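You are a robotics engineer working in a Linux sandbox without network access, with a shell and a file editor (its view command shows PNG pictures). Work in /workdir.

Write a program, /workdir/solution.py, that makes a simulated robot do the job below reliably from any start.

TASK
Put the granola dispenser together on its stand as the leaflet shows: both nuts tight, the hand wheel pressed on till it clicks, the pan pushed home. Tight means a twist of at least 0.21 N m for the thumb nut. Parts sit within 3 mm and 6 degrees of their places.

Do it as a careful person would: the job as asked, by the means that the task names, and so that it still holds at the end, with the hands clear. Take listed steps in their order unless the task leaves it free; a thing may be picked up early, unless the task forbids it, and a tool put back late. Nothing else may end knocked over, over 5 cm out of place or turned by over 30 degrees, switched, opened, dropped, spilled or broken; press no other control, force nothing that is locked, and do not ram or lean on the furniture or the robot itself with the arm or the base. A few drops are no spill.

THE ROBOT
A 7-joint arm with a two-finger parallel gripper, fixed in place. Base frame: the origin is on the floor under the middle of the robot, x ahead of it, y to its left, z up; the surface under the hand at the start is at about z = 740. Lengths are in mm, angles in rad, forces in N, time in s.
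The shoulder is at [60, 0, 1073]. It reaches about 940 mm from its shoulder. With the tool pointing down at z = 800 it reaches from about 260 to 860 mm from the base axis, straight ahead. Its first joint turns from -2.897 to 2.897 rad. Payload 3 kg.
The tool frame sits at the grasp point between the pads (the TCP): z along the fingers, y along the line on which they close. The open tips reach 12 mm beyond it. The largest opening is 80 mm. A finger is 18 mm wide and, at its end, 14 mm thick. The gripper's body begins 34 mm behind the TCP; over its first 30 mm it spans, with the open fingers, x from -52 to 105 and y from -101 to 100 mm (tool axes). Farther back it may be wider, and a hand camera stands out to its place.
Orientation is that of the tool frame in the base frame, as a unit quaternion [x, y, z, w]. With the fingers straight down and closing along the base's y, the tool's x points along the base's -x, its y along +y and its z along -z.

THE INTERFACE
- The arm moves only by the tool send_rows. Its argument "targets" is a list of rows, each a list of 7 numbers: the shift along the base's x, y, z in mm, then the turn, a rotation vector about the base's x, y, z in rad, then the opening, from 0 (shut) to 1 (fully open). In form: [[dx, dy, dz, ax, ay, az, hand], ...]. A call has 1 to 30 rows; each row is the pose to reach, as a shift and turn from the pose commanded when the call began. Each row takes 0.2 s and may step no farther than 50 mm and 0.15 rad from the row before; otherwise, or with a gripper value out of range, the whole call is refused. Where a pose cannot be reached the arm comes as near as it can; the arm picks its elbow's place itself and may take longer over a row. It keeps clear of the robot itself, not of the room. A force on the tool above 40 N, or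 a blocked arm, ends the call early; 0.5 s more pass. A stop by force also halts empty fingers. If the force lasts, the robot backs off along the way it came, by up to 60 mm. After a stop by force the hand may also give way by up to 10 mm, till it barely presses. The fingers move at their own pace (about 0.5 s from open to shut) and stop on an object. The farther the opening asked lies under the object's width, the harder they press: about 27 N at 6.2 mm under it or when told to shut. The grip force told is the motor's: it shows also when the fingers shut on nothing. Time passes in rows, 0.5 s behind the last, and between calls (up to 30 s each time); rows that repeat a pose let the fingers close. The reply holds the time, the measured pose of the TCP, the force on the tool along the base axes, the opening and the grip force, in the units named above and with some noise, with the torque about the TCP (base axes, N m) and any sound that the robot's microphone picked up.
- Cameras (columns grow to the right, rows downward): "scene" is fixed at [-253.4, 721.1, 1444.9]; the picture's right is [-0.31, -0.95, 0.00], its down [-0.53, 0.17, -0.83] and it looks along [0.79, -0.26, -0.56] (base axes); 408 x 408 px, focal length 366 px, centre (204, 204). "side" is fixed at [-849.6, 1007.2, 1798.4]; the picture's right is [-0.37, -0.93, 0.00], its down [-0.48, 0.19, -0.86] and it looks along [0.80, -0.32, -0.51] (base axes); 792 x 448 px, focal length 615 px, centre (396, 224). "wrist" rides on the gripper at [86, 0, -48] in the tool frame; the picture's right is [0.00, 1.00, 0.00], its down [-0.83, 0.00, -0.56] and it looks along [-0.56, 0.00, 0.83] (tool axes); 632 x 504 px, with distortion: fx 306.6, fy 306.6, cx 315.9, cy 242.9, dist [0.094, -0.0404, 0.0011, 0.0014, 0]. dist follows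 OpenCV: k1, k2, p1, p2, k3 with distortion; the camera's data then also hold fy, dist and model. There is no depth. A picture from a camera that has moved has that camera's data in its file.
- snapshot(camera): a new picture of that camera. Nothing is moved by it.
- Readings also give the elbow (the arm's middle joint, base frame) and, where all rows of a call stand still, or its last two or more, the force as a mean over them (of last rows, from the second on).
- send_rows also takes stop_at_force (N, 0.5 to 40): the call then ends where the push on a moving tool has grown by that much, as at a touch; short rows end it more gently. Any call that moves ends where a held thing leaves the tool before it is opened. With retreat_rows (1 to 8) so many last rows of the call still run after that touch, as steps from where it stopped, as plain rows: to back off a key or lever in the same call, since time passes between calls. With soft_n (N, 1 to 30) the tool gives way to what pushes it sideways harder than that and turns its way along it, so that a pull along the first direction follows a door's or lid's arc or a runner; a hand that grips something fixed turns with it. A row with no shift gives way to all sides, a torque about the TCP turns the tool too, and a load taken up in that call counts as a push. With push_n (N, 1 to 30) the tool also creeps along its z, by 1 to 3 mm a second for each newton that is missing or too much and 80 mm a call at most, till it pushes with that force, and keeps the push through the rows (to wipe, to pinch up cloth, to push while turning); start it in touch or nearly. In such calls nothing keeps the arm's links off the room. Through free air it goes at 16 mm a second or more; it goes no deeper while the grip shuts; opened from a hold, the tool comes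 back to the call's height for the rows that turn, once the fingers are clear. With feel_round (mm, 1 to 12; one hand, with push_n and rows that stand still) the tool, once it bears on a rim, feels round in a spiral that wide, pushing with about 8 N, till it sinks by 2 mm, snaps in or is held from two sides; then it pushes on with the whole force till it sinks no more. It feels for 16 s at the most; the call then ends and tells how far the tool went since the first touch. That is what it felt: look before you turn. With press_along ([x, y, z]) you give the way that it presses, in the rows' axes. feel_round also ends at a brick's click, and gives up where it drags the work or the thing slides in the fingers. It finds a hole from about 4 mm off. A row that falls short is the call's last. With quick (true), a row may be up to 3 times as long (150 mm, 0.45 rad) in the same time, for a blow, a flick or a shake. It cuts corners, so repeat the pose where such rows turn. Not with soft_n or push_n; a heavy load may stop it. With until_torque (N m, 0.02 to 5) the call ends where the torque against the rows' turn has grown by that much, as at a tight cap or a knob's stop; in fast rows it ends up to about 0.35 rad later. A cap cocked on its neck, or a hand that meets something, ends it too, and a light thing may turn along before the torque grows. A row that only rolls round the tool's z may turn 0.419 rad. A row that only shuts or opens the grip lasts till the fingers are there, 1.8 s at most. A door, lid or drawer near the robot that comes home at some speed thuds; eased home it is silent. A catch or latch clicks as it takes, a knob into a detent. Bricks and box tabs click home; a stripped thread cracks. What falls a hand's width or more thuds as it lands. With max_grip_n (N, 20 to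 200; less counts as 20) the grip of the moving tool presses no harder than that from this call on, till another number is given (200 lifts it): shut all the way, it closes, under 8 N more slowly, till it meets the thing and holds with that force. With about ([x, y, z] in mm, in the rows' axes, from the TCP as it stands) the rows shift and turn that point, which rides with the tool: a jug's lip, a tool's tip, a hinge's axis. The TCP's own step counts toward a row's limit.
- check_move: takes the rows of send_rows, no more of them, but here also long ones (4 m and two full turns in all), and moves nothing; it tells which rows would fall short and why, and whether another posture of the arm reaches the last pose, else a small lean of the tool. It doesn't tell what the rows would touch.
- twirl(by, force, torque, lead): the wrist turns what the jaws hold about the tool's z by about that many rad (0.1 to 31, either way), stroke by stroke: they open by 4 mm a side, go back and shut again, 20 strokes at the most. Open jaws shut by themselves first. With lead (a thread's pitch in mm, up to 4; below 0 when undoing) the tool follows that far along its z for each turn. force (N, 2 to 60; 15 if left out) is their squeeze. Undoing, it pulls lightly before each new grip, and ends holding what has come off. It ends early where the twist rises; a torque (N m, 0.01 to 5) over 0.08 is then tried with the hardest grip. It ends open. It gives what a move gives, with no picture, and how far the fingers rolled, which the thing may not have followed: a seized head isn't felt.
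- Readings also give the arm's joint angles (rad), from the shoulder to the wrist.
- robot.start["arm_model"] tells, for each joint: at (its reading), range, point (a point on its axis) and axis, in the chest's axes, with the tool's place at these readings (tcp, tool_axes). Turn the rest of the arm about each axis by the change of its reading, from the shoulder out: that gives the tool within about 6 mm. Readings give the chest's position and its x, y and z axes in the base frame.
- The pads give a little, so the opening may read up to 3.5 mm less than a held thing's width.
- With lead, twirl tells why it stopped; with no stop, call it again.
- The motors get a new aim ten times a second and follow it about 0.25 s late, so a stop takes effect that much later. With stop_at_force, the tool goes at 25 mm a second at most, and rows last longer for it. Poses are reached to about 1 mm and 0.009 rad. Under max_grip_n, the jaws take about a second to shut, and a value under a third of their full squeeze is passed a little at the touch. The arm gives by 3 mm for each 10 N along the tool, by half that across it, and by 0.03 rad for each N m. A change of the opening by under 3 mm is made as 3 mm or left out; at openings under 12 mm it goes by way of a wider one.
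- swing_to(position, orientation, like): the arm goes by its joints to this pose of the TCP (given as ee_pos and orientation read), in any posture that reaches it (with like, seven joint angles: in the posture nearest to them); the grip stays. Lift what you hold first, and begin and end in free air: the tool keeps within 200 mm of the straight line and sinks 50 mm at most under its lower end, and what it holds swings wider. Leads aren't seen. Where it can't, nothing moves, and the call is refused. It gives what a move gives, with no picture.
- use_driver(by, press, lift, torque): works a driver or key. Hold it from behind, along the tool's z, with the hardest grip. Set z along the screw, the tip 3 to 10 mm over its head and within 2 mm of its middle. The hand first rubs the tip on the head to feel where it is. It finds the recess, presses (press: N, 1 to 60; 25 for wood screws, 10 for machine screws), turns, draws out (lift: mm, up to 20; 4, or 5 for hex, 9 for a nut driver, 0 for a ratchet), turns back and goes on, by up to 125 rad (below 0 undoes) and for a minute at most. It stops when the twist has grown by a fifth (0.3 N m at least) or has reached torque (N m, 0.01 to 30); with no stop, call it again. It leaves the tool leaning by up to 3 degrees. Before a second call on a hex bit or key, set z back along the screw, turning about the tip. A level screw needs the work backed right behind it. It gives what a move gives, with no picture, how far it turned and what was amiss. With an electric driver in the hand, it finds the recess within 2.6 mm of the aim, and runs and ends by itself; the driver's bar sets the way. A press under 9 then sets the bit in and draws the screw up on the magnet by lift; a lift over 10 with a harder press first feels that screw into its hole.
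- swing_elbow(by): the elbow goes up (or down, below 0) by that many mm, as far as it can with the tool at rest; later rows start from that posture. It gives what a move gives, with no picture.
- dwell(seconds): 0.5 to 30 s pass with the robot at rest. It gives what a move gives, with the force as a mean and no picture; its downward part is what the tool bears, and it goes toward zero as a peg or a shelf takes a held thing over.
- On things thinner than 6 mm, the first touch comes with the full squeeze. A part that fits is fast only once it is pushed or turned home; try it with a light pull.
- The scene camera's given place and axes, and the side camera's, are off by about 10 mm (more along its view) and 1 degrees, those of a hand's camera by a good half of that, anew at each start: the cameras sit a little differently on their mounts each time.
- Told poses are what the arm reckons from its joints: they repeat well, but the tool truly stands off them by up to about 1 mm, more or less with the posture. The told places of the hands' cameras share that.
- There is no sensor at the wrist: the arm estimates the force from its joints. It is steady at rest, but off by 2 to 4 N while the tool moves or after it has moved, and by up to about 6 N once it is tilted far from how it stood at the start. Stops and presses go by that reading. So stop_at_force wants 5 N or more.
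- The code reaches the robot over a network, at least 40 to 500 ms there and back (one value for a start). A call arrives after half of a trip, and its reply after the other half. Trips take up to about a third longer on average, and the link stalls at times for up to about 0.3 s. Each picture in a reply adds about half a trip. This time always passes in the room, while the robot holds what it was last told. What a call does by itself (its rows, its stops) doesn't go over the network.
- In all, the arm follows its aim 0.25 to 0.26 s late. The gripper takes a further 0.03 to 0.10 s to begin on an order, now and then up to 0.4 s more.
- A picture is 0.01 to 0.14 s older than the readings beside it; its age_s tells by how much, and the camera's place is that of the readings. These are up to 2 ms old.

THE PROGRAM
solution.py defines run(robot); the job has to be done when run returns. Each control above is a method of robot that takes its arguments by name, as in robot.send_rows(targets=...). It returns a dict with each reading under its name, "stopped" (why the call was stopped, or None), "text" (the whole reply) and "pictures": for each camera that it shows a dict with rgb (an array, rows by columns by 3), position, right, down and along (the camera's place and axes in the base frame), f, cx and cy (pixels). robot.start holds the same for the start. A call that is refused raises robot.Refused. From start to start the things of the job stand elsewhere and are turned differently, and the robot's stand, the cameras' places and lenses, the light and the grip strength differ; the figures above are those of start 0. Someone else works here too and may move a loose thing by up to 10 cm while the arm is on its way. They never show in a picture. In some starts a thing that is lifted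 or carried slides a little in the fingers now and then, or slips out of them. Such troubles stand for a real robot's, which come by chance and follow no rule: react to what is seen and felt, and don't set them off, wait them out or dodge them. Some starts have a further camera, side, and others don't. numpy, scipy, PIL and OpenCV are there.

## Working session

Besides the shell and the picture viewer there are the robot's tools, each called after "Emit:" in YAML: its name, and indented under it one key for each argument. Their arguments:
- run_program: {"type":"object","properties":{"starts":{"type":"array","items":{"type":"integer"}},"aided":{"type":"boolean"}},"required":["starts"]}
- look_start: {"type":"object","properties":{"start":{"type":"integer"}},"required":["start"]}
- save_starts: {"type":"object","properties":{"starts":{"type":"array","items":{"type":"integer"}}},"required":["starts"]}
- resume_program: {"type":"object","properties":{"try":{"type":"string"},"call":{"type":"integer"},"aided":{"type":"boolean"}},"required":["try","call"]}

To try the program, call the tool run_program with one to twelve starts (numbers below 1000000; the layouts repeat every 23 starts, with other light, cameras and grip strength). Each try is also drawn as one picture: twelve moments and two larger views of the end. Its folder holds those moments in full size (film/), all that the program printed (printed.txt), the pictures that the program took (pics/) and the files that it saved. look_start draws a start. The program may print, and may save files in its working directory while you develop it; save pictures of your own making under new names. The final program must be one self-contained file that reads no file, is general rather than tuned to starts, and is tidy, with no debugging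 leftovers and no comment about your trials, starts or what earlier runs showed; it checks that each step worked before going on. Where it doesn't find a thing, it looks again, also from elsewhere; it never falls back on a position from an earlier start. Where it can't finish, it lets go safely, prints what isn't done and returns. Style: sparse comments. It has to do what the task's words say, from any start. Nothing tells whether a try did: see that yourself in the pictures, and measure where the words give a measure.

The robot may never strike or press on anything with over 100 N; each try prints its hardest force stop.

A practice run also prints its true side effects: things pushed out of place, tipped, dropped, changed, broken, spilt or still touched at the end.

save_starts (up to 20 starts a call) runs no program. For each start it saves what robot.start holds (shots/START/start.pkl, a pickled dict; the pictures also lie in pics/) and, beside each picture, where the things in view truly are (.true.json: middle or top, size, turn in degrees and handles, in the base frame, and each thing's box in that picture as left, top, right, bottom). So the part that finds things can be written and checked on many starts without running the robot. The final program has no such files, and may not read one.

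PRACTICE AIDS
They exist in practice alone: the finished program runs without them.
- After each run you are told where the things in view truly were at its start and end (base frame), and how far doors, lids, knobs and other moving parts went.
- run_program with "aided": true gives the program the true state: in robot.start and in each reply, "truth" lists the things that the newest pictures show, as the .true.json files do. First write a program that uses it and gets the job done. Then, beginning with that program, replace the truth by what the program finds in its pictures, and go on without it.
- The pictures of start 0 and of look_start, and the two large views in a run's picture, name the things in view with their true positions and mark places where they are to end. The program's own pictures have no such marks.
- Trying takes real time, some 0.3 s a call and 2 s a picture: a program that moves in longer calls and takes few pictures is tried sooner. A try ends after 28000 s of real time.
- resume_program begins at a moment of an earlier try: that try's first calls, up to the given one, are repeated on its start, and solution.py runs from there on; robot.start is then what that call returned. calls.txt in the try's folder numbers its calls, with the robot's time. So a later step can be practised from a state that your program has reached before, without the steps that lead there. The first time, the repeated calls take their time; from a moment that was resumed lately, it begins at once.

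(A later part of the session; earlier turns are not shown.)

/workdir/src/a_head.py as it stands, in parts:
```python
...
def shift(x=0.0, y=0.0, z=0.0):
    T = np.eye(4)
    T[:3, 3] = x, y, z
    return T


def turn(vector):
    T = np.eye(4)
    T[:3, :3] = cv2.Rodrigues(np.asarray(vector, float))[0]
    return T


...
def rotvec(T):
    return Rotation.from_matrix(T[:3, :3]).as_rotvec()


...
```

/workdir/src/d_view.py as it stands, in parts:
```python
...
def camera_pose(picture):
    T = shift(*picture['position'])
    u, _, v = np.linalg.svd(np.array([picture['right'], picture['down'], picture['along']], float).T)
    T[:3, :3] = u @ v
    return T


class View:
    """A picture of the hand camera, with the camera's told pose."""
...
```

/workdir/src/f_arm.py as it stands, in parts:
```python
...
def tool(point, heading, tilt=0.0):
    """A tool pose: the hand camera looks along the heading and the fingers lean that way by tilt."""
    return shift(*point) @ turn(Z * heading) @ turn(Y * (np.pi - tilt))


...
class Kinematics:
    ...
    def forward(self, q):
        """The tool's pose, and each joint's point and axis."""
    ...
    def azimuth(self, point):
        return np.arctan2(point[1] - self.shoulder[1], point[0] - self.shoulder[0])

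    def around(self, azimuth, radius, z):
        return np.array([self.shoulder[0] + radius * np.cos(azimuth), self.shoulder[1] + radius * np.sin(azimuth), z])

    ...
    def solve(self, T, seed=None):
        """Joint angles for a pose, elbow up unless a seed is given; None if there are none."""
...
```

```bash
cd /workdir; cat > src/g_move.py <<'E'


# ---------------------------------------------------------------- moving

class Failed(Exception):
    """A step that didn't work."""


def blend(A, B, k):
    T = turn(rotvec(B @ inv(A)) * k) @ A
    T[:3, 3] = A[:3, 3] + (B[:3, 3] - A[:3, 3]) * k
    return T


def paced(poses, step, swing):
    """Resamples a run of poses into rows that speed up and slow down gently."""
    lengths = [max(d / step, a / swing) for d, a in map(gap, poses[:-1], poses[1:])]
    marks = np.r_[0, np.cumsum(np.maximum(lengths, 1e-6))]
    n = int(marks[-1] + 2.9) if marks[-1] > 0.4 else 1
    speed = np.minimum(1, (np.minimum(np.arange(n), np.arange(n)[::-1]) + 1) / 3)
    rows = []
    for s in np.cumsum(speed) / speed.sum() * marks[-1]:
        i = min(np.searchsorted(marks, s), len(poses) - 1)
        rows.append(blend(poses[i - 1], poses[i], (s - marks[i - 1]) / (marks[i] - marks[i - 1])))
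    return rows


class Arm:
    def __init__(self, robot):
        self.robot, self.kin = robot, Kinematics(robot.start)
        self.grip, self.heard = 1.0, ''
        self.note(robot.start)
        self.mount = inv(self.pose) @ camera_pose(robot.start['pictures']['wrist'])

    def note(self, reply):
        self.reply = reply
        self.pose = shift(*reply['ee_pos'])
        self.pose[:3, :3] = Rotation.from_quat(reply['orientation']).as_matrix()
        self.joints, self.opening = np.array(reply['joint angles']), reply['opening']
        self.force = np.array(reply.get('mean force', reply['contact_force']))
        return reply

    def send(self, poses, **options):
        """Runs through the poses; False if the arm was stopped or fell short."""
        base = self.pose
        for first in range(0, len(poses), 30):
            part = poses[first:first + 30]
            rows = [[*map(float, T[:3, 3] - base[:3, 3]), *map(float, rotvec(T @ inv(base))), float(self.grip)]
                    for T in part]
            reply = self.note(self.robot.send_rows(targets=rows, **options))
            base = part[-1]
            if reply['stopped'] or ('out of reach' in reply['text'] and gap(self.pose, base)[0] > 3):
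                return False
        return True

    def line(self, T, step=25.0, rest=1, **options):
        return self.send(paced([self.pose, T], step, 0.1) + [T] * rest, **options)

    def settle(self, T):
        """Takes out what is left of the arm's following error."""
        for _ in range(3):
            distance, angle = gap(self.pose, T)
            if distance < 0.25 and angle < 0.004:
                break
            self.line(T, step=5, rest=2)

    def set_opening(self, opening, **options):
        self.grip = float(np.clip(opening / 80, 0, 1))
        self.send([self.pose] * 4, **options)

    def take_posture(self, joints):
        T = self.pose
        try:
            self.note(self.robot.swing_to(position=T[:3, 3].tolist(), like=[float(a) for a in joints],
                                          orientation=Rotation.from_matrix(T[:3, :3]).as_quat().tolist()))
        except self.robot.Refused:
            pass

    def snapshot(self):
        view = View(self.robot.snapshot(camera='wrist')['pictures']['wrist'], self.opening)
        view.tool = self.pose = view.told @ inv(self.mount)
        return view
E
cat > tmp/run_survey.py <<'E'

def run(robot):
    import pickle
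    a=Arm(robot);K=a.kin
    p=robot.start['pictures']['scene'];h=p['position']+p['along']*(740-p['position'][2])/p['along'][2]
    az=K.azimuth(h);out=[]
    for d in (0,-0.45,0.45):
        T=tool(K.around(az+d,500,1090),az+d,-0.15);q=K.solve(T)
        ok=a.send(paced([K.forward(a.joints+(q-a.joints)*k)[0] for k in np.linspace(0,1,20)],40,0.13)+[T])
        print(ok,gap(a.pose,T),(a.joints-q).round(2),a.reply['time'])
        a.take_posture(q)
        print('  ',gap(a.pose,T),(a.joints-q).round(2),a.reply['time'])
        a.settle(T);print('  ',gap(a.pose,T),a.reply['time'])
        r=robot.snapshot(camera='wrist');out.append((r['pictures']['wrist'],r.get('truth')))
    pickle.dump((out,a.mount),open('survey.pkl','wb'))
E
cat src/[a-g]_*.py tmp/run_survey.py > solution.py
```

```text
(no output)
```

Emit:
run_program:
  starts: [0,2,3,5,6,7,10,13,16,17,21,22]
  aided: true

```text
start 0: the program ran to its end; ended at 22 s after 18 calls; force stops 0; side effects: none; picture: runs/007_start0/film.png
truly, at the start (base frame, mm): steel spout middle [435.0, 398.0, 760.0], turned -26.0 degrees; wheel housing middle [292.0, 566.0, 762.0], turned -76.0 degrees; housing cover middle [421.0, 612.0, 760.0], turned -34.0 degrees; paddle wheel middle [531.0, 539.0, 761.0], turned -32.0 degrees; sealing collar middle [629.0, 232.0, 751.0], turned -15.0 degrees; clear hopper middle [782.0, 279.0, 799.0], turned -37.0 degrees; hopper lid middle [887.0, 162.0, 756.0], turned -46.0 degrees; spill pan middle [474.0, 717.0, 748.0], turned 51.0 degrees; granola name tag middle [610.0, 590.0, 764.0], turned -32.0 degrees; thumb nut middle [703.0, 83.0, 747.0], turned -28.0 degrees; thumb nut middle [766.0, 72.0, 747.0], turned -66.0 degrees; black hand wheel middle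 [635.0, 108.0, 753.0], turned -43.0 degrees
truly, at the end (base frame, mm): steel spout middle [435.0, 398.0, 760.0], turned -26.0 degrees; wheel housing middle [292.0, 566.0, 762.0], turned -76.0 degrees; housing cover middle [421.0, 612.0, 760.0], turned -34.0 degrees; paddle wheel middle [531.0, 539.0, 761.0], turned -32.0 degrees; sealing collar middle [629.0, 232.0, 751.0], turned -15.0 degrees; clear hopper middle [782.0, 279.0, 799.0], turned -37.0 degrees; hopper lid middle [887.0, 162.0, 756.0], turned -46.0 degrees; spill pan middle [474.0, 717.0, 748.0], turned 51.0 degrees; granola name tag middle [610.0, 590.0, 764.0], turned -32.0 degrees; thumb nut middle [703.0, 83.0, 747.0], turned -28.0 degrees; thumb nut middle [766.0, 72.0, 747.0], turned -66.0 degrees; black hand wheel middle [635.0, 108.0, 753.0], turned -43.0 degrees
True (np.float64(0.17704078576085638), np.float64(0.0056629816134540325)) [ 0.21 -0.   -0.21  0.   -0.02 -0.    0.01] 2.2
   (np.float64(0.3336816444199656), np.float64(0.005836770344744218)) [-0.03 -0.    0.03  0.   -0.   -0.    0.  ] 3.3
   (np.float64(0.28272380548544884), np.float64(0.004380696810592651)) 6.8
True (np.float64(0.6840877283027639), np.float64(0.004545438314988718)) [ 0.19  0.   -0.18 -0.   -0.02  0.    0.01] 9.2
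   (np.float64(0.7137673522197944), np.float64(0.0054178658649975744)) [ 0.19  0.   -0.18 -0.   -0.02  0.    0.01] 10.3
   (np.float64(0.5722463768403742), np.float64(0.006916558877779716)) 13.7
True (np.float64(0.5120091490116776), np.float64(0.005943871799350217)) [-0.29 -0.    0.29  0.    0.02  0.   -0.01] 17.4
   (np.float64(0.7126716766771426), np.float64(0.005943871799350217)) [-0.09  0.    0.09  0.    0.01  0.   -0.  ] 18.5
   (np.float64(1.0343424209562333), np.float64(0.010540423093287973)) 22.0

start 2: the program ran to its end; ended at 23 s after 18 calls; force stops 0; side effects: none; picture: runs/007_start2/film.png
truly, at the start (base frame, mm): steel spout middle [433.0, 429.0, 760.0], turned -48.0 degrees; wheel housing middle [327.0, 537.0, 762.0], turned -51.0 degrees; housing cover middle [396.0, 633.0, 760.0], turned -45.0 degrees; paddle wheel middle [488.0, 540.0, 761.0], turned -31.0 degrees; sealing collar middle [533.0, 183.0, 751.0], turned -8.0 degrees; clear hopper middle [817.0, 342.0, 799.0], turned -16.0 degrees; hopper lid middle [913.0, 217.0, 756.0], turned -32.0 degrees; spill pan middle [476.0, 719.0, 748.0], turned 58.0 degrees; granola name tag middle [566.0, 616.0, 764.0], turned -73.0 degrees; thumb nut middle [702.0, 83.0, 747.0], turned -66.0 degrees; thumb nut middle [838.0, 115.0, 747.0], turned -46.0 degrees; black hand wheel middle [695.0, 228.0, 753.0], turned -82.0 degrees
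truly, at the end (base frame, mm): steel spout middle [433.0, 429.0, 760.0], turned -48.0 degrees; wheel housing middle [327.0, 537.0, 762.0], turned -51.0 degrees; housing cover middle [396.0, 633.0, 760.0], turned -45.0 degrees; paddle wheel middle [488.0, 540.0, 761.0], turned -31.0 degrees; sealing collar middle [533.0, 183.0, 751.0], turned -8.0 degrees; clear hopper middle [817.0, 342.0, 799.0], turned -16.0 degrees; hopper lid middle [913.0, 217.0, 756.0], turned -32.0 degrees; spill pan middle [476.0, 719.0, 748.0], turned 58.0 degrees; granola name tag middle [566.0, 616.0, 764.0], turned -73.0 degrees; thumb nut middle [702.0, 83.0, 747.0], turned -66.0 degrees; thumb nut middle [838.0, 115.0, 747.0], turned -46.0 degrees; black hand wheel middle [695.0, 228.0, 753.0], turned -82.0 degrees
True (np.float64(0.3517564750907688), np.float64(0.008067774443888382)) [-0.02  0.    0.02 -0.    0.    0.01  0.  ] 2.4
   (np.float64(0.44805921426986045), np.float64(0.005408266544590555)) [-0.02  0.    0.02 -0.    0.    0.01  0.  ] 3.2
   (np.float64(0.7768691133538739), np.float64(0.008280434091113552)) 6.7
True (np.float64(0.39666614793588206), np.float64(0.003124821689074856)) [ 0.19  0.   -0.19 -0.   -0.01  0.    0.01] 9.2
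   (np.float64(0.690458799220183), np.float64(0.003124821689074856)) [-0.01  0.    0.01 -0.   -0.    0.    0.  ] 10.3
   (np.float64(0.6175815372344886), np.float64(0.0062010839400796726)) 13.9
True (np.float64(0.34918705804822125), np.float64(0.005316459308857824)) [-0.48 -0.01  0.47 -0.    0.04  0.   -0.03] 17.6
   (np.float64(0.2654273864470057), np.float64(0.005316459308857824)) [-0.19  0.    0.19 -0.    0.02  0.   -0.01] 19.1
   (np.float64(0.6852231255752358), np.float64(0.005648740948097974)) 22.6

start 3: the program ran to its end; ended at 25 s after 18 calls; force stops 0; side effects: none; picture: runs/007_start3/film.png
truly, at the start (base frame, mm): steel spout middle [428.0, 416.0, 760.0], turned -54.0 degrees; wheel housing middle [336.0, 573.0, 762.0], turned -57.0 degrees; housing cover middle [407.0, 640.0, 760.0], turned -45.0 degrees; paddle wheel middle [516.0, 534.0, 761.0], turned -28.0 degrees; sealing collar middle [591.0, 272.0, 751.0], turned -37.0 degrees; clear hopper middle [786.0, 292.0, 799.0], turned -58.0 degrees; hopper lid middle [910.0, 175.0, 756.0], turned -41.0 degrees; spill pan middle [487.0, 689.0, 748.0], turned 43.0 degrees; granola name tag middle [594.0, 592.0, 764.0], turned -33.0 degrees; thumb nut middle [659.0, 137.0, 747.0], turned -65.0 degrees; thumb nut middle [759.0, 81.0, 747.0], turned -44.0 degrees; black hand wheel middle [735.0, 164.0, 753.0], turned -32.0 degrees
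truly, at the end (base frame, mm): steel spout middle [428.0, 416.0, 760.0], turned -54.0 degrees; wheel housing middle [336.0, 573.0, 762.0], turned -57.0 degrees; housing cover middle [407.0, 640.0, 760.0], turned -45.0 degrees; paddle wheel middle [516.0, 534.0, 761.0], turned -28.0 degrees; sealing collar middle [591.0, 272.0, 751.0], turned -37.0 degrees; clear hopper middle [786.0, 292.0, 799.0], turned -58.0 degrees; hopper lid middle [910.0, 175.0, 756.0], turned -41.0 degrees; spill pan middle [487.0, 689.0, 748.0], turned 43.0 degrees; granola name tag middle [594.0, 592.0, 764.0], turned -33.0 degrees; thumb nut middle [659.0, 137.0, 747.0], turned -65.0 degrees; thumb nut middle [759.0, 81.0, 747.0], turned -44.0 degrees; black hand wheel middle [735.0, 164.0, 753.0], turned -32.0 degrees
True (np.float64(0.5214764542373862), np.float64(0.002811104586527408)) [ 0.36 -0.01 -0.36  0.   -0.02 -0.    0.02] 2.6
   (np.float64(0.5683442035186399), np.float64(0.0021633400197604374)) [ 0.1  -0.   -0.1   0.   -0.   -0.    0.01] 4.2
   (np.float64(1.1407947354741128), np.float64(0.006995686583356731)) 8.0
True (np.float64(0.8443520555481218), np.float64(0.004816135055004849)) [ 0.3  -0.   -0.29 -0.   -0.02  0.    0.01] 10.7
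   (np.float64(0.8263960271614949), np.float64(0.004816135055004849)) [ 0.05  0.   -0.05  0.    0.    0.    0.  ] 12.0
   (np.float64(0.5410103287866821), np.float64(0.005687762917573747)) 15.8
True (np.float64(0.42502954712652224), np.float64(0.0074815580045304395)) [-0.43 -0.    0.42 -0.01  0.03  0.01 -0.02] 19.7
   (np.float64(0.8290177323133493), np.float64(0.008081500026052117)) [-0.19  0.    0.19 -0.    0.01  0.01 -0.01] 21.3
   (np.float64(0.8713666589277121), np.float64(0.0057763752159862135)) 25.1

start 5: the program ran to its end; ended at 26 s after 18 calls; force stops 0; side effects: none; picture: runs/007_start5/film.png
truly, at the start (base frame, mm): steel spout middle [448.0, 407.0, 760.0], turned -21.0 degrees; wheel housing middle [280.0, 550.0, 762.0], turned -9.0 degrees; housing cover middle [383.0, 639.0, 760.0], turned -59.0 degrees; paddle wheel middle [511.0, 538.0, 761.0], turned -40.0 degrees; sealing collar middle [630.0, 234.0, 751.0], turned -18.0 degrees; clear hopper middle [779.0, 274.0, 799.0], turned -35.0 degrees; hopper lid middle [895.0, 195.0, 756.0], turned -54.0 degrees; spill pan middle [486.0, 704.0, 748.0], turned 44.0 degrees; granola name tag middle [635.0, 572.0, 764.0], turned -34.0 degrees; thumb nut middle [681.0, 54.0, 747.0], turned -10.0 degrees; thumb nut middle [850.0, 89.0, 747.0], turned -34.0 degrees; black hand wheel middle [660.0, 156.0, 753.0], turned -62.0 degrees
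truly, at the end (base frame, mm): steel spout middle [448.0, 407.0, 760.0], turned -21.0 degrees; wheel housing middle [280.0, 550.0, 762.0], turned -9.0 degrees; housing cover middle [383.0, 639.0, 760.0], turned -59.0 degrees; paddle wheel middle [511.0, 538.0, 761.0], turned -40.0 degrees; sealing collar middle [630.0, 234.0, 751.0], turned -18.0 degrees; clear hopper middle [779.0, 274.0, 799.0], turned -35.0 degrees; hopper lid middle [895.0, 195.0, 756.0], turned -54.0 degrees; spill pan middle [486.0, 704.0, 748.0], turned 44.0 degrees; granola name tag middle [635.0, 572.0, 764.0], turned -34.0 degrees; thumb nut middle [681.0, 54.0, 747.0], turned -10.0 degrees; thumb nut middle [850.0, 89.0, 747.0], turned -34.0 degrees; black hand wheel middle [660.0, 156.0, 753.0], turned -62.0 degrees
True (np.float64(0.563309538882362), np.float64(0.0035711104179249713)) [ 0.32 -0.   -0.31  0.   -0.02 -0.    0.01] 2.6
   (np.float64(0.8530058210876952), np.float64(0.0035711104179249713)) [ 0.09 -0.   -0.09 -0.   -0.   -0.    0.  ] 4.2
   (np.float64(0.5432706081661302), np.float64(0.009241178352690739)) 8.0
True (np.float64(0.8553168819897021), np.float64(0.0019265883283452706)) [ 0.29 -0.   -0.28  0.   -0.02 -0.    0.01] 10.8
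   (np.float64(0.7812997078890347), np.float64(0.003680807224790338)) [ 0.08  0.   -0.08 -0.   -0.   -0.    0.  ] 12.0
   (np.float64(0.5310852241436216), np.float64(0.004813238492292371)) 15.9
True (np.float64(0.6992131755287446), np.float64(0.007932123753138346)) [-0.41 -0.01  0.4   0.    0.02 -0.   -0.02] 19.9
   (np.float64(0.7549680003407568), np.float64(0.007932123753138346)) [-0.21 -0.    0.21  0.    0.01 -0.   -0.01] 21.5
   (np.float64(1.1814773770656446), np.float64(0.007054268328228489)) 25.5

start 6: the program ran to its end; ended at 25 s after 18 calls; force stops 0; side effects: none; picture: runs/007_start6/film.png
truly, at the start (base frame, mm): steel spout middle [560.0, 102.0, 760.0], turned -61.0 degrees; wheel housing middle [611.0, 345.0, 762.0], turned -117.0 degrees; housing cover middle [732.0, 358.0, 760.0], turned -93.0 degrees; paddle wheel middle [735.0, 232.0, 761.0], turned -89.0 degrees; sealing collar middle [513.0, -53.0, 751.0], turned -56.0 degrees; clear hopper middle [867.0, -159.0, 799.0], turned -80.0 degrees; hopper lid middle [797.0, -316.0, 756.0], turned -81.0 degrees; spill pan middle [832.0, 395.0, 748.0], turned 0.0 degrees; granola name tag middle [841.0, 242.0, 764.0], turned -87.0 degrees; thumb nut middle [514.0, -246.0, 747.0], turned -81.0 degrees; thumb nut middle [523.0, -319.0, 747.0], turned -65.0 degrees; black hand wheel middle [631.0, -201.0, 753.0], turned -125.0 degrees
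truly, at the end (base frame, mm): steel spout middle [560.0, 102.0, 760.0], turned -61.0 degrees; wheel housing middle [611.0, 345.0, 762.0], turned -117.0 degrees; housing cover middle [732.0, 358.0, 760.0], turned -93.0 degrees; paddle wheel middle [735.0, 232.0, 761.0], turned -89.0 degrees; sealing collar middle [513.0, -53.0, 751.0], turned -56.0 degrees; clear hopper middle [867.0, -159.0, 799.0], turned -80.0 degrees; hopper lid middle [797.0, -316.0, 756.0], turned -81.0 degrees; spill pan middle [832.0, 395.0, 748.0], turned 0.0 degrees; granola name tag middle [841.0, 242.0, 764.0], turned -87.0 degrees; thumb nut middle [514.0, -246.0, 747.0], turned -81.0 degrees; thumb nut middle [523.0, -319.0, 747.0], turned -65.0 degrees; black hand wheel middle [631.0, -201.0, 753.0], turned -125.0 degrees
True (np.float64(0.7582953065810304), np.float64(0.0027481042545473423)) [ 0.29 -0.   -0.28 -0.   -0.02  0.    0.02] 1.8
   (np.float64(0.4482505672677458), np.float64(0.0027481042545473423)) [ 0.05  0.   -0.05 -0.   -0.    0.    0.  ] 3.2
   (np.float64(1.1900646945543278), np.float64(0.005864310131977641)) 7.2
True (np.float64(1.0502422623705217), np.float64(0.008419822058288912)) [ 0.28  0.   -0.27 -0.01 -0.01  0.01  0.01] 10.1
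   (np.float64(0.8065566680592774), np.float64(0.007083540427122576)) [ 0.01  0.   -0.01 -0.01  0.    0.01 -0.01] 11.3
   (np.float64(0.6297045393554145), np.float64(0.005735029371671861)) 15.3
True (np.float64(0.6429473607146461), np.float64(0.010246424859582055)) [-0.41  0.    0.4  -0.01  0.02  0.01 -0.02] 19.4
   (np.float64(0.39356920050382754), np.float64(0.010246424859582055)) [-0.01  0.01  0.01 -0.01  0.    0.01  0.  ] 21.0
   (np.float64(0.874448010366152), np.float64(0.00574610131697746)) 25.0

start 7: the program ran to its end; ended at 27 s after 18 calls; force stops 0; side effects: none; picture: runs/007_start7/film.png
truly, at the start (base frame, mm): steel spout middle [392.0, 379.0, 760.0], turned -16.0 degrees; wheel housing middle [312.0, 584.0, 762.0], turned -25.0 degrees; housing cover middle [407.0, 640.0, 760.0], turned -45.0 degrees; paddle wheel middle [494.0, 536.0, 761.0], turned -35.0 degrees; sealing collar middle [544.0, 253.0, 751.0], turned -38.0 degrees; clear hopper middle [837.0, 368.0, 799.0], turned -76.0 degrees; hopper lid middle [897.0, 189.0, 756.0], turned -65.0 degrees; spill pan middle [478.0, 706.0, 748.0], turned 40.0 degrees; granola name tag middle [583.0, 590.0, 764.0], turned -24.0 degrees; thumb nut middle [730.0, 25.0, 747.0], turned -30.0 degrees; thumb nut middle [851.0, 79.0, 747.0], turned -27.0 degrees; black hand wheel middle [682.0, 114.0, 753.0], turned -36.0 degrees
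truly, at the end (base frame, mm): steel spout middle [392.0, 379.0, 760.0], turned -16.0 degrees; wheel housing middle [312.0, 584.0, 762.0], turned -25.0 degrees; housing cover middle [407.0, 640.0, 760.0], turned -45.0 degrees; paddle wheel middle [494.0, 536.0, 761.0], turned -35.0 degrees; sealing collar middle [544.0, 253.0, 751.0], turned -38.0 degrees; clear hopper middle [837.0, 368.0, 799.0], turned -76.0 degrees; hopper lid middle [897.0, 189.0, 756.0], turned -65.0 degrees; spill pan middle [478.0, 706.0, 748.0], turned 40.0 degrees; granola name tag middle [583.0, 590.0, 764.0], turned -24.0 degrees; thumb nut middle [730.0, 25.0, 747.0], turned -30.0 degrees; thumb nut middle [851.0, 79.0, 747.0], turned -27.0 degrees; black hand wheel middle [682.0, 114.0, 753.0], turned -36.0 degrees; card block middle [583.0, 590.0, 747.0], turned -24.0 degrees
True (np.float64(0.5428184501545947), np.float64(0.0038544999368283427)) [ 0.12  0.   -0.12  0.   -0.   -0.    0.01] 2.3
   (np.float64(0.3598637688054502), np.float64(0.005247679343486392)) [ 0.12 -0.   -0.12  0.   -0.   -0.    0.01] 3.5
   (np.float64(0.7801022091838602), np.float64(0.009502479364697013)) 7.8
True (np.float64(0.9624892282145968), np.float64(0.006772532747414469)) [ 0.33 -0.   -0.32 -0.   -0.02  0.    0.02] 10.8
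   (np.float64(0.5588750792085033), np.float64(0.006772532747414469)) [ 0.12  0.   -0.12 -0.   -0.    0.    0.01] 12.4
   (np.float64(0.6166107956841471), np.float64(0.008359908902192181)) 16.7
True (np.float64(0.3696306390245345), np.float64(0.007582234164681196)) [-0.35 -0.01  0.34  0.    0.03 -0.   -0.02] 21.0
   (np.float64(0.6890935903547831), np.float64(0.006214494556217562)) [-0.15 -0.    0.14  0.01  0.01 -0.   -0.01] 22.4
   (np.float64(0.6007969925323452), np.float64(0.00511940600933801)) 26.6

start 10: the program ran to its end; ended at 26 s after 18 calls; force stops 0; side effects: none; picture: runs/007_start10/film.png
truly, at the start (base frame, mm): steel spout middle [430.0, 314.0, 760.0], turned -54.0 degrees; wheel housing middle [339.0, 548.0, 762.0], turned -30.0 degrees; housing cover middle [374.0, 675.0, 760.0], turned -48.0 degrees; paddle wheel middle [536.0, 543.0, 761.0], turned -39.0 degrees; sealing collar middle [566.0, 258.0, 751.0], turned -75.0 degrees; clear hopper middle [769.0, 290.0, 799.0], turned -43.0 degrees; hopper lid middle [917.0, 231.0, 756.0], turned -55.0 degrees; spill pan middle [475.0, 714.0, 748.0], turned 47.0 degrees; granola name tag middle [651.0, 596.0, 764.0], turned -55.0 degrees; thumb nut middle [773.0, 89.0, 747.0], turned -22.0 degrees; thumb nut middle [844.0, 104.0, 747.0], turned -18.0 degrees; black hand wheel middle [619.0, 151.0, 753.0], turned -11.0 degrees
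truly, at the end (base frame, mm): steel spout middle [430.0, 314.0, 760.0], turned -54.0 degrees; wheel housing middle [339.0, 548.0, 762.0], turned -30.0 degrees; housing cover middle [374.0, 675.0, 760.0], turned -48.0 degrees; paddle wheel middle [536.0, 543.0, 761.0], turned -39.0 degrees; sealing collar middle [566.0, 258.0, 751.0], turned -75.0 degrees; clear hopper middle [769.0, 290.0, 799.0], turned -43.0 degrees; hopper lid middle [917.0, 231.0, 756.0], turned -55.0 degrees; spill pan middle [475.0, 714.0, 748.0], turned 47.0 degrees; granola name tag middle [651.0, 596.0, 764.0], turned -55.0 degrees; thumb nut middle [773.0, 89.0, 747.0], turned -22.0 degrees; thumb nut middle [844.0, 104.0, 747.0], turned -18.0 degrees; black hand wheel middle [619.0, 151.0, 753.0], turned -11.0 degrees
True (np.float64(0.717819977026606), np.float64(0.0019048460089316434)) [ 0.31 -0.   -0.31 -0.   -0.02  0.    0.02] 2.6
   (np.float64(0.46299823354782477), np.float64(0.0032493993034585556)) [ 0.07  0.   -0.07 -0.   -0.01  0.    0.01] 4.1
   (np.float64(0.7560687449274458), np.float64(0.0032493993034585556)) 8.0
True (np.float64(0.792072511253548), np.float64(0.013959381663334155)) [ 0.27 -0.   -0.27  0.   -0.01 -0.   -0.  ] 10.7
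   (np.float64(0.5627559388364632), np.float64(0.013959381663334155)) [ 0.03 -0.   -0.03  0.    0.01 -0.   -0.01] 11.9
   (np.float64(0.9664021796627428), np.float64(0.008450610372297464)) 15.8
True (np.float64(0.8980236618816997), np.float64(0.005180030999924425)) [-0.44 -0.01  0.44  0.    0.03  0.   -0.02] 19.8
   (np.float64(1.2014648497245197), np.float64(0.005180030999924425)) [-0.22 -0.    0.22  0.    0.01  0.   -0.  ] 21.4
   (np.float64(0.5628592880571539), np.float64(0.0066362417301245495)) 25.4

start 13: the program ran to its end; ended at 28 s after 18 calls; force stops 0; side effects: none; picture: runs/007_start13/film.png
truly, at the start (base frame, mm): steel spout middle [433.0, 350.0, 760.0], turned -29.0 degrees; wheel housing middle [333.0, 460.0, 762.0], turned -48.0 degrees; housing cover middle [348.0, 620.0, 760.0], turned -15.0 degrees; paddle wheel middle [512.0, 543.0, 761.0], turned -48.0 degrees; sealing collar middle [573.0, 260.0, 751.0], turned -8.0 degrees; clear hopper middle [804.0, 310.0, 799.0], turned -41.0 degrees; hopper lid middle [886.0, 158.0, 756.0], turned -38.0 degrees; spill pan middle [492.0, 683.0, 748.0], turned 46.0 degrees; granola name tag middle [625.0, 604.0, 764.0], turned -22.0 degrees; thumb nut middle [773.0, 86.0, 747.0], turned -34.0 degrees; thumb nut middle [702.0, 51.0, 747.0], turned -24.0 degrees; black hand wheel middle [639.0, 105.0, 753.0], turned -68.0 degrees
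truly, at the end (base frame, mm): steel spout middle [433.0, 350.0, 760.0], turned -29.0 degrees; wheel housing middle [333.0, 460.0, 762.0], turned -48.0 degrees; housing cover middle [348.0, 620.0, 760.0], turned -15.0 degrees; paddle wheel middle [512.0, 543.0, 761.0], turned -48.0 degrees; sealing collar middle [573.0, 260.0, 751.0], turned -8.0 degrees; clear hopper middle [804.0, 310.0, 799.0], turned -41.0 degrees; hopper lid middle [886.0, 158.0, 756.0], turned -38.0 degrees; spill pan middle [492.0, 683.0, 748.0], turned 46.0 degrees; granola name tag middle [625.0, 604.0, 764.0], turned -22.0 degrees; thumb nut middle [773.0, 86.0, 747.0], turned -34.0 degrees; thumb nut middle [702.0, 51.0, 747.0], turned -24.0 degrees; black hand wheel middle [639.0, 105.0, 753.0], turned -68.0 degrees
True (np.float64(0.47434335164414504), np.float64(0.0016047926654759457)) [ 0.27 -0.   -0.26  0.   -0.02 -0.    0.02] 2.9
   (np.float64(0.45527833533380446), np.float64(0.0016047926654759457)) [ 0.01 -0.   -0.01  0.   -0.    0.    0.  ] 4.4
   (np.float64(0.667114877407186), np.float64(0.0016047926654759457)) 8.6
True (np.float64(1.2573891076520736), np.float64(0.006583708203475497)) [ 0.21  0.   -0.21 -0.   -0.01 -0.    0.  ] 11.7
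   (np.float64(1.0897865688934827), np.float64(0.007079046263289309)) [ 0.01  0.   -0.01 -0.    0.   -0.   -0.01] 13.0
   (np.float64(0.9438482723077362), np.float64(0.008343883158261761)) 17.2
True (np.float64(0.6378957451212376), np.float64(0.005116098767916396)) [-0.47 -0.01  0.45  0.01  0.03 -0.01 -0.03] 21.5
   (np.float64(0.9765151015962114), np.float64(0.005116098767916396)) [-0.06 -0.    0.06  0.01  0.   -0.01  0.  ] 23.2
   (np.float64(0.25906880986531583), np.float64(0.005588090596966846)) 27.4

start 16: the program ran to its end; ended at 25 s after 18 calls; force stops 0; side effects: none; picture: runs/007_start16/film.png
truly, at the start (base frame, mm): steel spout middle [411.0, 430.0, 760.0], turned -75.0 degrees; wheel housing middle [243.0, 614.0, 762.0], turned -21.0 degrees; housing cover middle [323.0, 699.0, 760.0], turned -46.0 degrees; paddle wheel middle [450.0, 616.0, 761.0], turned -62.0 degrees; sealing collar middle [454.0, 282.0, 751.0], turned -62.0 degrees; clear hopper middle [744.0, 373.0, 799.0], turned -39.0 degrees; hopper lid middle [867.0, 300.0, 756.0], turned -47.0 degrees; spill pan middle [424.0, 752.0, 748.0], turned 45.0 degrees; granola name tag middle [568.0, 663.0, 764.0], turned -55.0 degrees; thumb nut middle [747.0, 191.0, 747.0], turned -41.0 degrees; thumb nut middle [686.0, 122.0, 747.0], turned -36.0 degrees; black hand wheel middle [691.0, 272.0, 753.0], turned -39.0 degrees
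truly, at the end (base frame, mm): steel spout middle [411.0, 430.0, 760.0], turned -75.0 degrees; wheel housing middle [243.0, 614.0, 762.0], turned -21.0 degrees; housing cover middle [323.0, 699.0, 760.0], turned -46.0 degrees; paddle wheel middle [450.0, 616.0, 761.0], turned -62.0 degrees; sealing collar middle [454.0, 282.0, 751.0], turned -62.0 degrees; clear hopper middle [744.0, 373.0, 799.0], turned -39.0 degrees; hopper lid middle [867.0, 300.0, 756.0], turned -47.0 degrees; spill pan middle [424.0, 752.0, 748.0], turned 45.0 degrees; granola name tag middle [568.0, 663.0, 764.0], turned -55.0 degrees; thumb nut middle [747.0, 191.0, 747.0], turned -41.0 degrees; thumb nut middle [686.0, 122.0, 747.0], turned -36.0 degrees; black hand wheel middle [691.0, 272.0, 753.0], turned -39.0 degrees
True (np.float64(0.42372137776125046), np.float64(0.004046880046463353)) [ 0.19 -0.   -0.18  0.   -0.01 -0.01  0.01] 2.4
   (np.float64(0.5968563346483255), np.float64(0.004046880046463353)) [-0.01 -0.    0.01  0.    0.   -0.   -0.  ] 3.7
   (np.float64(0.4973860167468923), np.float64(0.010453687210909899)) 7.5
True (np.float64(1.193891105290258), np.float64(0.006278704067666124)) [ 0.2  -0.   -0.19  0.   -0.02  0.    0.02] 10.3
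   (np.float64(1.1800532384598141), np.float64(0.006278704067666124)) [-0.   -0.    0.01  0.   -0.    0.    0.01] 11.5
   (np.float64(0.913060967964544), np.float64(0.006946938808616975)) 15.4
True (np.float64(0.8488462109174316), np.float64(0.008589737212529425)) [-0.48 -0.01  0.47 -0.    0.03  0.01 -0.03] 19.4
   (np.float64(0.8676163028961514), np.float64(0.0073462511390495295)) [-0.09  0.    0.09 -0.    0.    0.01 -0.  ] 20.9
   (np.float64(0.6501984689702026), np.float64(0.006178604107969266)) 24.8

start 17: the program ran to its end; ended at 24 s after 18 calls; force stops 0; side effects: none; picture: runs/007_start17/film.png
truly, at the start (base frame, mm): steel spout middle [407.0, 356.0, 760.0], turned -40.0 degrees; wheel housing middle [332.0, 565.0, 762.0], turned -29.0 degrees; housing cover middle [396.0, 654.0, 760.0], turned -48.0 degrees; paddle wheel middle [523.0, 547.0, 761.0], turned -54.0 degrees; sealing collar middle [594.0, 175.0, 751.0], turned -60.0 degrees; clear hopper middle [776.0, 294.0, 799.0], turned -47.0 degrees; hopper lid middle [915.0, 203.0, 756.0], turned -56.0 degrees; spill pan middle [460.0, 739.0, 748.0], turned 44.0 degrees; granola name tag middle [637.0, 601.0, 764.0], turned -52.0 degrees; thumb nut middle [712.0, 48.0, 747.0], turned -57.0 degrees; thumb nut middle [772.0, 7.0, 747.0], turned -53.0 degrees; black hand wheel middle [692.0, 238.0, 753.0], turned -32.0 degrees
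truly, at the end (base frame, mm): steel spout middle [407.0, 356.0, 760.0], turned -40.0 degrees; wheel housing middle [332.0, 565.0, 762.0], turned -29.0 degrees; housing cover middle [396.0, 654.0, 760.0], turned -48.0 degrees; paddle wheel middle [523.0, 547.0, 761.0], turned -54.0 degrees; sealing collar middle [594.0, 175.0, 751.0], turned -60.0 degrees; clear hopper middle [776.0, 294.0, 799.0], turned -47.0 degrees; hopper lid middle [915.0, 203.0, 756.0], turned -56.0 degrees; spill pan middle [460.0, 739.0, 748.0], turned 44.0 degrees; granola name tag middle [637.0, 601.0, 764.0], turned -52.0 degrees; thumb nut middle [712.0, 48.0, 747.0], turned -57.0 degrees; thumb nut middle [772.0, 7.0, 747.0], turned -53.0 degrees; black hand wheel middle [692.0, 238.0, 753.0], turned -32.0 degrees
True (np.float64(0.716300529655905), np.float64(0.004241313875936086)) [ 0.31  0.   -0.3  -0.   -0.02  0.    0.01] 2.8
   (np.float64(0.87651160159369), np.float64(0.002939202011633681)) [ 0.1   0.   -0.09 -0.   -0.01  0.    0.  ] 4.2
   (np.float64(1.1129645895873357), np.float64(0.0066296254246765735)) 7.7
True (np.float64(0.720720278747395), np.float64(0.005756130601128304)) [ 0.3  -0.   -0.29  0.   -0.02 -0.    0.02] 10.2
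   (np.float64(0.7687282120260092), np.float64(0.005756130601128304)) [ 0.09  0.   -0.08  0.   -0.01 -0.    0.01] 11.3
   (np.float64(0.12355353464578821), np.float64(0.006862677748158785)) 14.8
True (np.float64(0.7561009593806225), np.float64(0.004596944244281831)) [-0.39 -0.    0.38 -0.    0.02  0.   -0.02] 18.5
   (np.float64(0.5821191492575291), np.float64(0.006232408788131881)) [-0.18  0.    0.17 -0.    0.01  0.   -0.  ] 20.0
   (np.float64(0.5004810051157557), np.float64(0.004041965753759401)) 23.5

start 21: the program ran to its end; ended at 24 s after 18 calls; force stops 0; side effects: none; picture: runs/007_start21/film.png
truly, at the start (base frame, mm): steel spout middle [473.0, 346.0, 760.0], turned -73.0 degrees; wheel housing middle [291.0, 585.0, 762.0], turned -66.0 degrees; housing cover middle [397.0, 656.0, 760.0], turned -45.0 degrees; paddle wheel middle [499.0, 551.0, 761.0], turned -40.0 degrees; sealing collar middle [567.0, 174.0, 751.0], turned -67.0 degrees; clear hopper middle [787.0, 301.0, 799.0], turned -47.0 degrees; hopper lid middle [898.0, 168.0, 756.0], turned -48.0 degrees; spill pan middle [492.0, 717.0, 748.0], turned 31.0 degrees; granola name tag middle [614.0, 658.0, 764.0], turned -40.0 degrees; thumb nut middle [724.0, 32.0, 747.0], turned -72.0 degrees; thumb nut middle [810.0, 95.0, 747.0], turned -61.0 degrees; black hand wheel middle [658.0, 116.0, 753.0], turned -55.0 degrees
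truly, at the end (base frame, mm): steel spout middle [473.0, 346.0, 760.0], turned -73.0 degrees; wheel housing middle [291.0, 585.0, 762.0], turned -66.0 degrees; housing cover middle [397.0, 656.0, 760.0], turned -45.0 degrees; paddle wheel middle [499.0, 551.0, 761.0], turned -40.0 degrees; sealing collar middle [567.0, 174.0, 751.0], turned -67.0 degrees; clear hopper middle [787.0, 301.0, 799.0], turned -47.0 degrees; hopper lid middle [898.0, 168.0, 756.0], turned -48.0 degrees; spill pan middle [492.0, 717.0, 748.0], turned 31.0 degrees; granola name tag middle [614.0, 658.0, 764.0], turned -40.0 degrees; thumb nut middle [724.0, 32.0, 747.0], turned -72.0 degrees; thumb nut middle [810.0, 95.0, 747.0], turned -61.0 degrees; black hand wheel middle [658.0, 116.0, 753.0], turned -55.0 degrees
True (np.float64(0.7101792823206252), np.float64(0.007305166782551499)) [-0.35 -0.    0.34  0.    0.02 -0.   -0.02] 2.8
   (np.float64(0.7600184015234015), np.float64(0.006983707143791996)) [-0.1 -0.   0.1  0.   0.  -0.  -0. ] 4.1
   (np.float64(0.7133942492307943), np.float64(0.007305166782551499)) 7.7
True (np.float64(0.2627964469248312), np.float64(0.004163687541473356)) [ 0.11  0.   -0.11 -0.   -0.    0.    0.  ] 10.2
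   (np.float64(0.07834425265031597), np.float64(0.004163687541473356)) [ 0.11  0.   -0.11 -0.   -0.    0.    0.  ] 11.3
   (np.float64(0.3543301903313009), np.float64(0.00495189738738943)) 14.9
True (np.float64(1.0727991132691168), np.float64(0.008913319055296805)) [-0.37  0.    0.37 -0.01  0.02  0.01 -0.01] 18.6
   (np.float64(1.148591762244761), np.float64(0.008913319055296805)) [-0.12  0.    0.12 -0.01  0.01  0.01  0.  ] 20.1
   (np.float64(0.7307498834471605), np.float64(0.00558133067804252)) 23.7

start 22: the program ran to its end; ended at 24 s after 18 calls; force stops 0; side effects: none; picture: runs/007_start22/film.png
truly, at the start (base frame, mm): steel spout middle [474.0, 388.0, 760.0], turned -33.0 degrees; wheel housing middle [306.0, 412.0, 762.0], turned -23.0 degrees; housing cover middle [362.0, 595.0, 760.0], turned -70.0 degrees; paddle wheel middle [493.0, 549.0, 761.0], turned -52.0 degrees; sealing collar middle [639.0, 194.0, 751.0], turned -41.0 degrees; clear hopper middle [793.0, 295.0, 799.0], turned -66.0 degrees; hopper lid middle [900.0, 160.0, 756.0], turned -47.0 degrees; spill pan middle [468.0, 734.0, 748.0], turned 56.0 degrees; granola name tag middle [560.0, 628.0, 764.0], turned -43.0 degrees; thumb nut middle [731.0, 78.0, 747.0], turned -59.0 degrees; thumb nut middle [788.0, 48.0, 747.0], turned -39.0 degrees; black hand wheel middle [719.0, 178.0, 753.0], turned -40.0 degrees
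truly, at the end (base frame, mm): steel spout middle [474.0, 388.0, 760.0], turned -33.0 degrees; wheel housing middle [306.0, 412.0, 762.0], turned -23.0 degrees; housing cover middle [362.0, 595.0, 760.0], turned -70.0 degrees; paddle wheel middle [493.0, 549.0, 761.0], turned -52.0 degrees; sealing collar middle [639.0, 194.0, 751.0], turned -41.0 degrees; clear hopper middle [793.0, 295.0, 799.0], turned -66.0 degrees; hopper lid middle [900.0, 160.0, 756.0], turned -47.0 degrees; spill pan middle [468.0, 734.0, 748.0], turned 56.0 degrees; granola name tag middle [560.0, 628.0, 764.0], turned -43.0 degrees; thumb nut middle [731.0, 78.0, 747.0], turned -59.0 degrees; thumb nut middle [788.0, 48.0, 747.0], turned -39.0 degrees; black hand wheel middle [719.0, 178.0, 753.0], turned -40.0 degrees
True (np.float64(0.28748502361574463), np.float64(0.0023593942915789857)) [-0.04 -0.    0.04  0.    0.   -0.   -0.  ] 2.6
   (np.float64(0.2508460855972456), np.float64(0.002526724842491766)) [-0.04 -0.    0.04  0.    0.   -0.   -0.  ] 3.5
   (np.float64(0.2508460855972456), np.float64(0.002526724842491766)) 7.3
True (np.float64(0.8157200931985555), np.float64(0.007385195411665761)) [ 0.17  0.01 -0.16 -0.01 -0.01  0.01  0.  ] 10.0
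   (np.float64(0.8381519141096427), np.float64(0.007385195411665761)) [ 0.17  0.01 -0.16 -0.01 -0.01  0.01  0.  ] 11.2
   (np.float64(0.3946722538701684), np.float64(0.008271250516161729)) 15.0
True (np.float64(1.0440312636011437), np.float64(0.006773587277135977)) [-0.33 -0.01  0.32  0.    0.02 -0.   -0.02] 18.9
   (np.float64(0.8295723766728252), np.float64(0.006773587277135977)) [-0.08 -0.    0.08  0.    0.   -0.   -0.  ] 20.1
   (np.float64(0.34698820328573343), np.float64(0.007727015436952905)) 23.9
```

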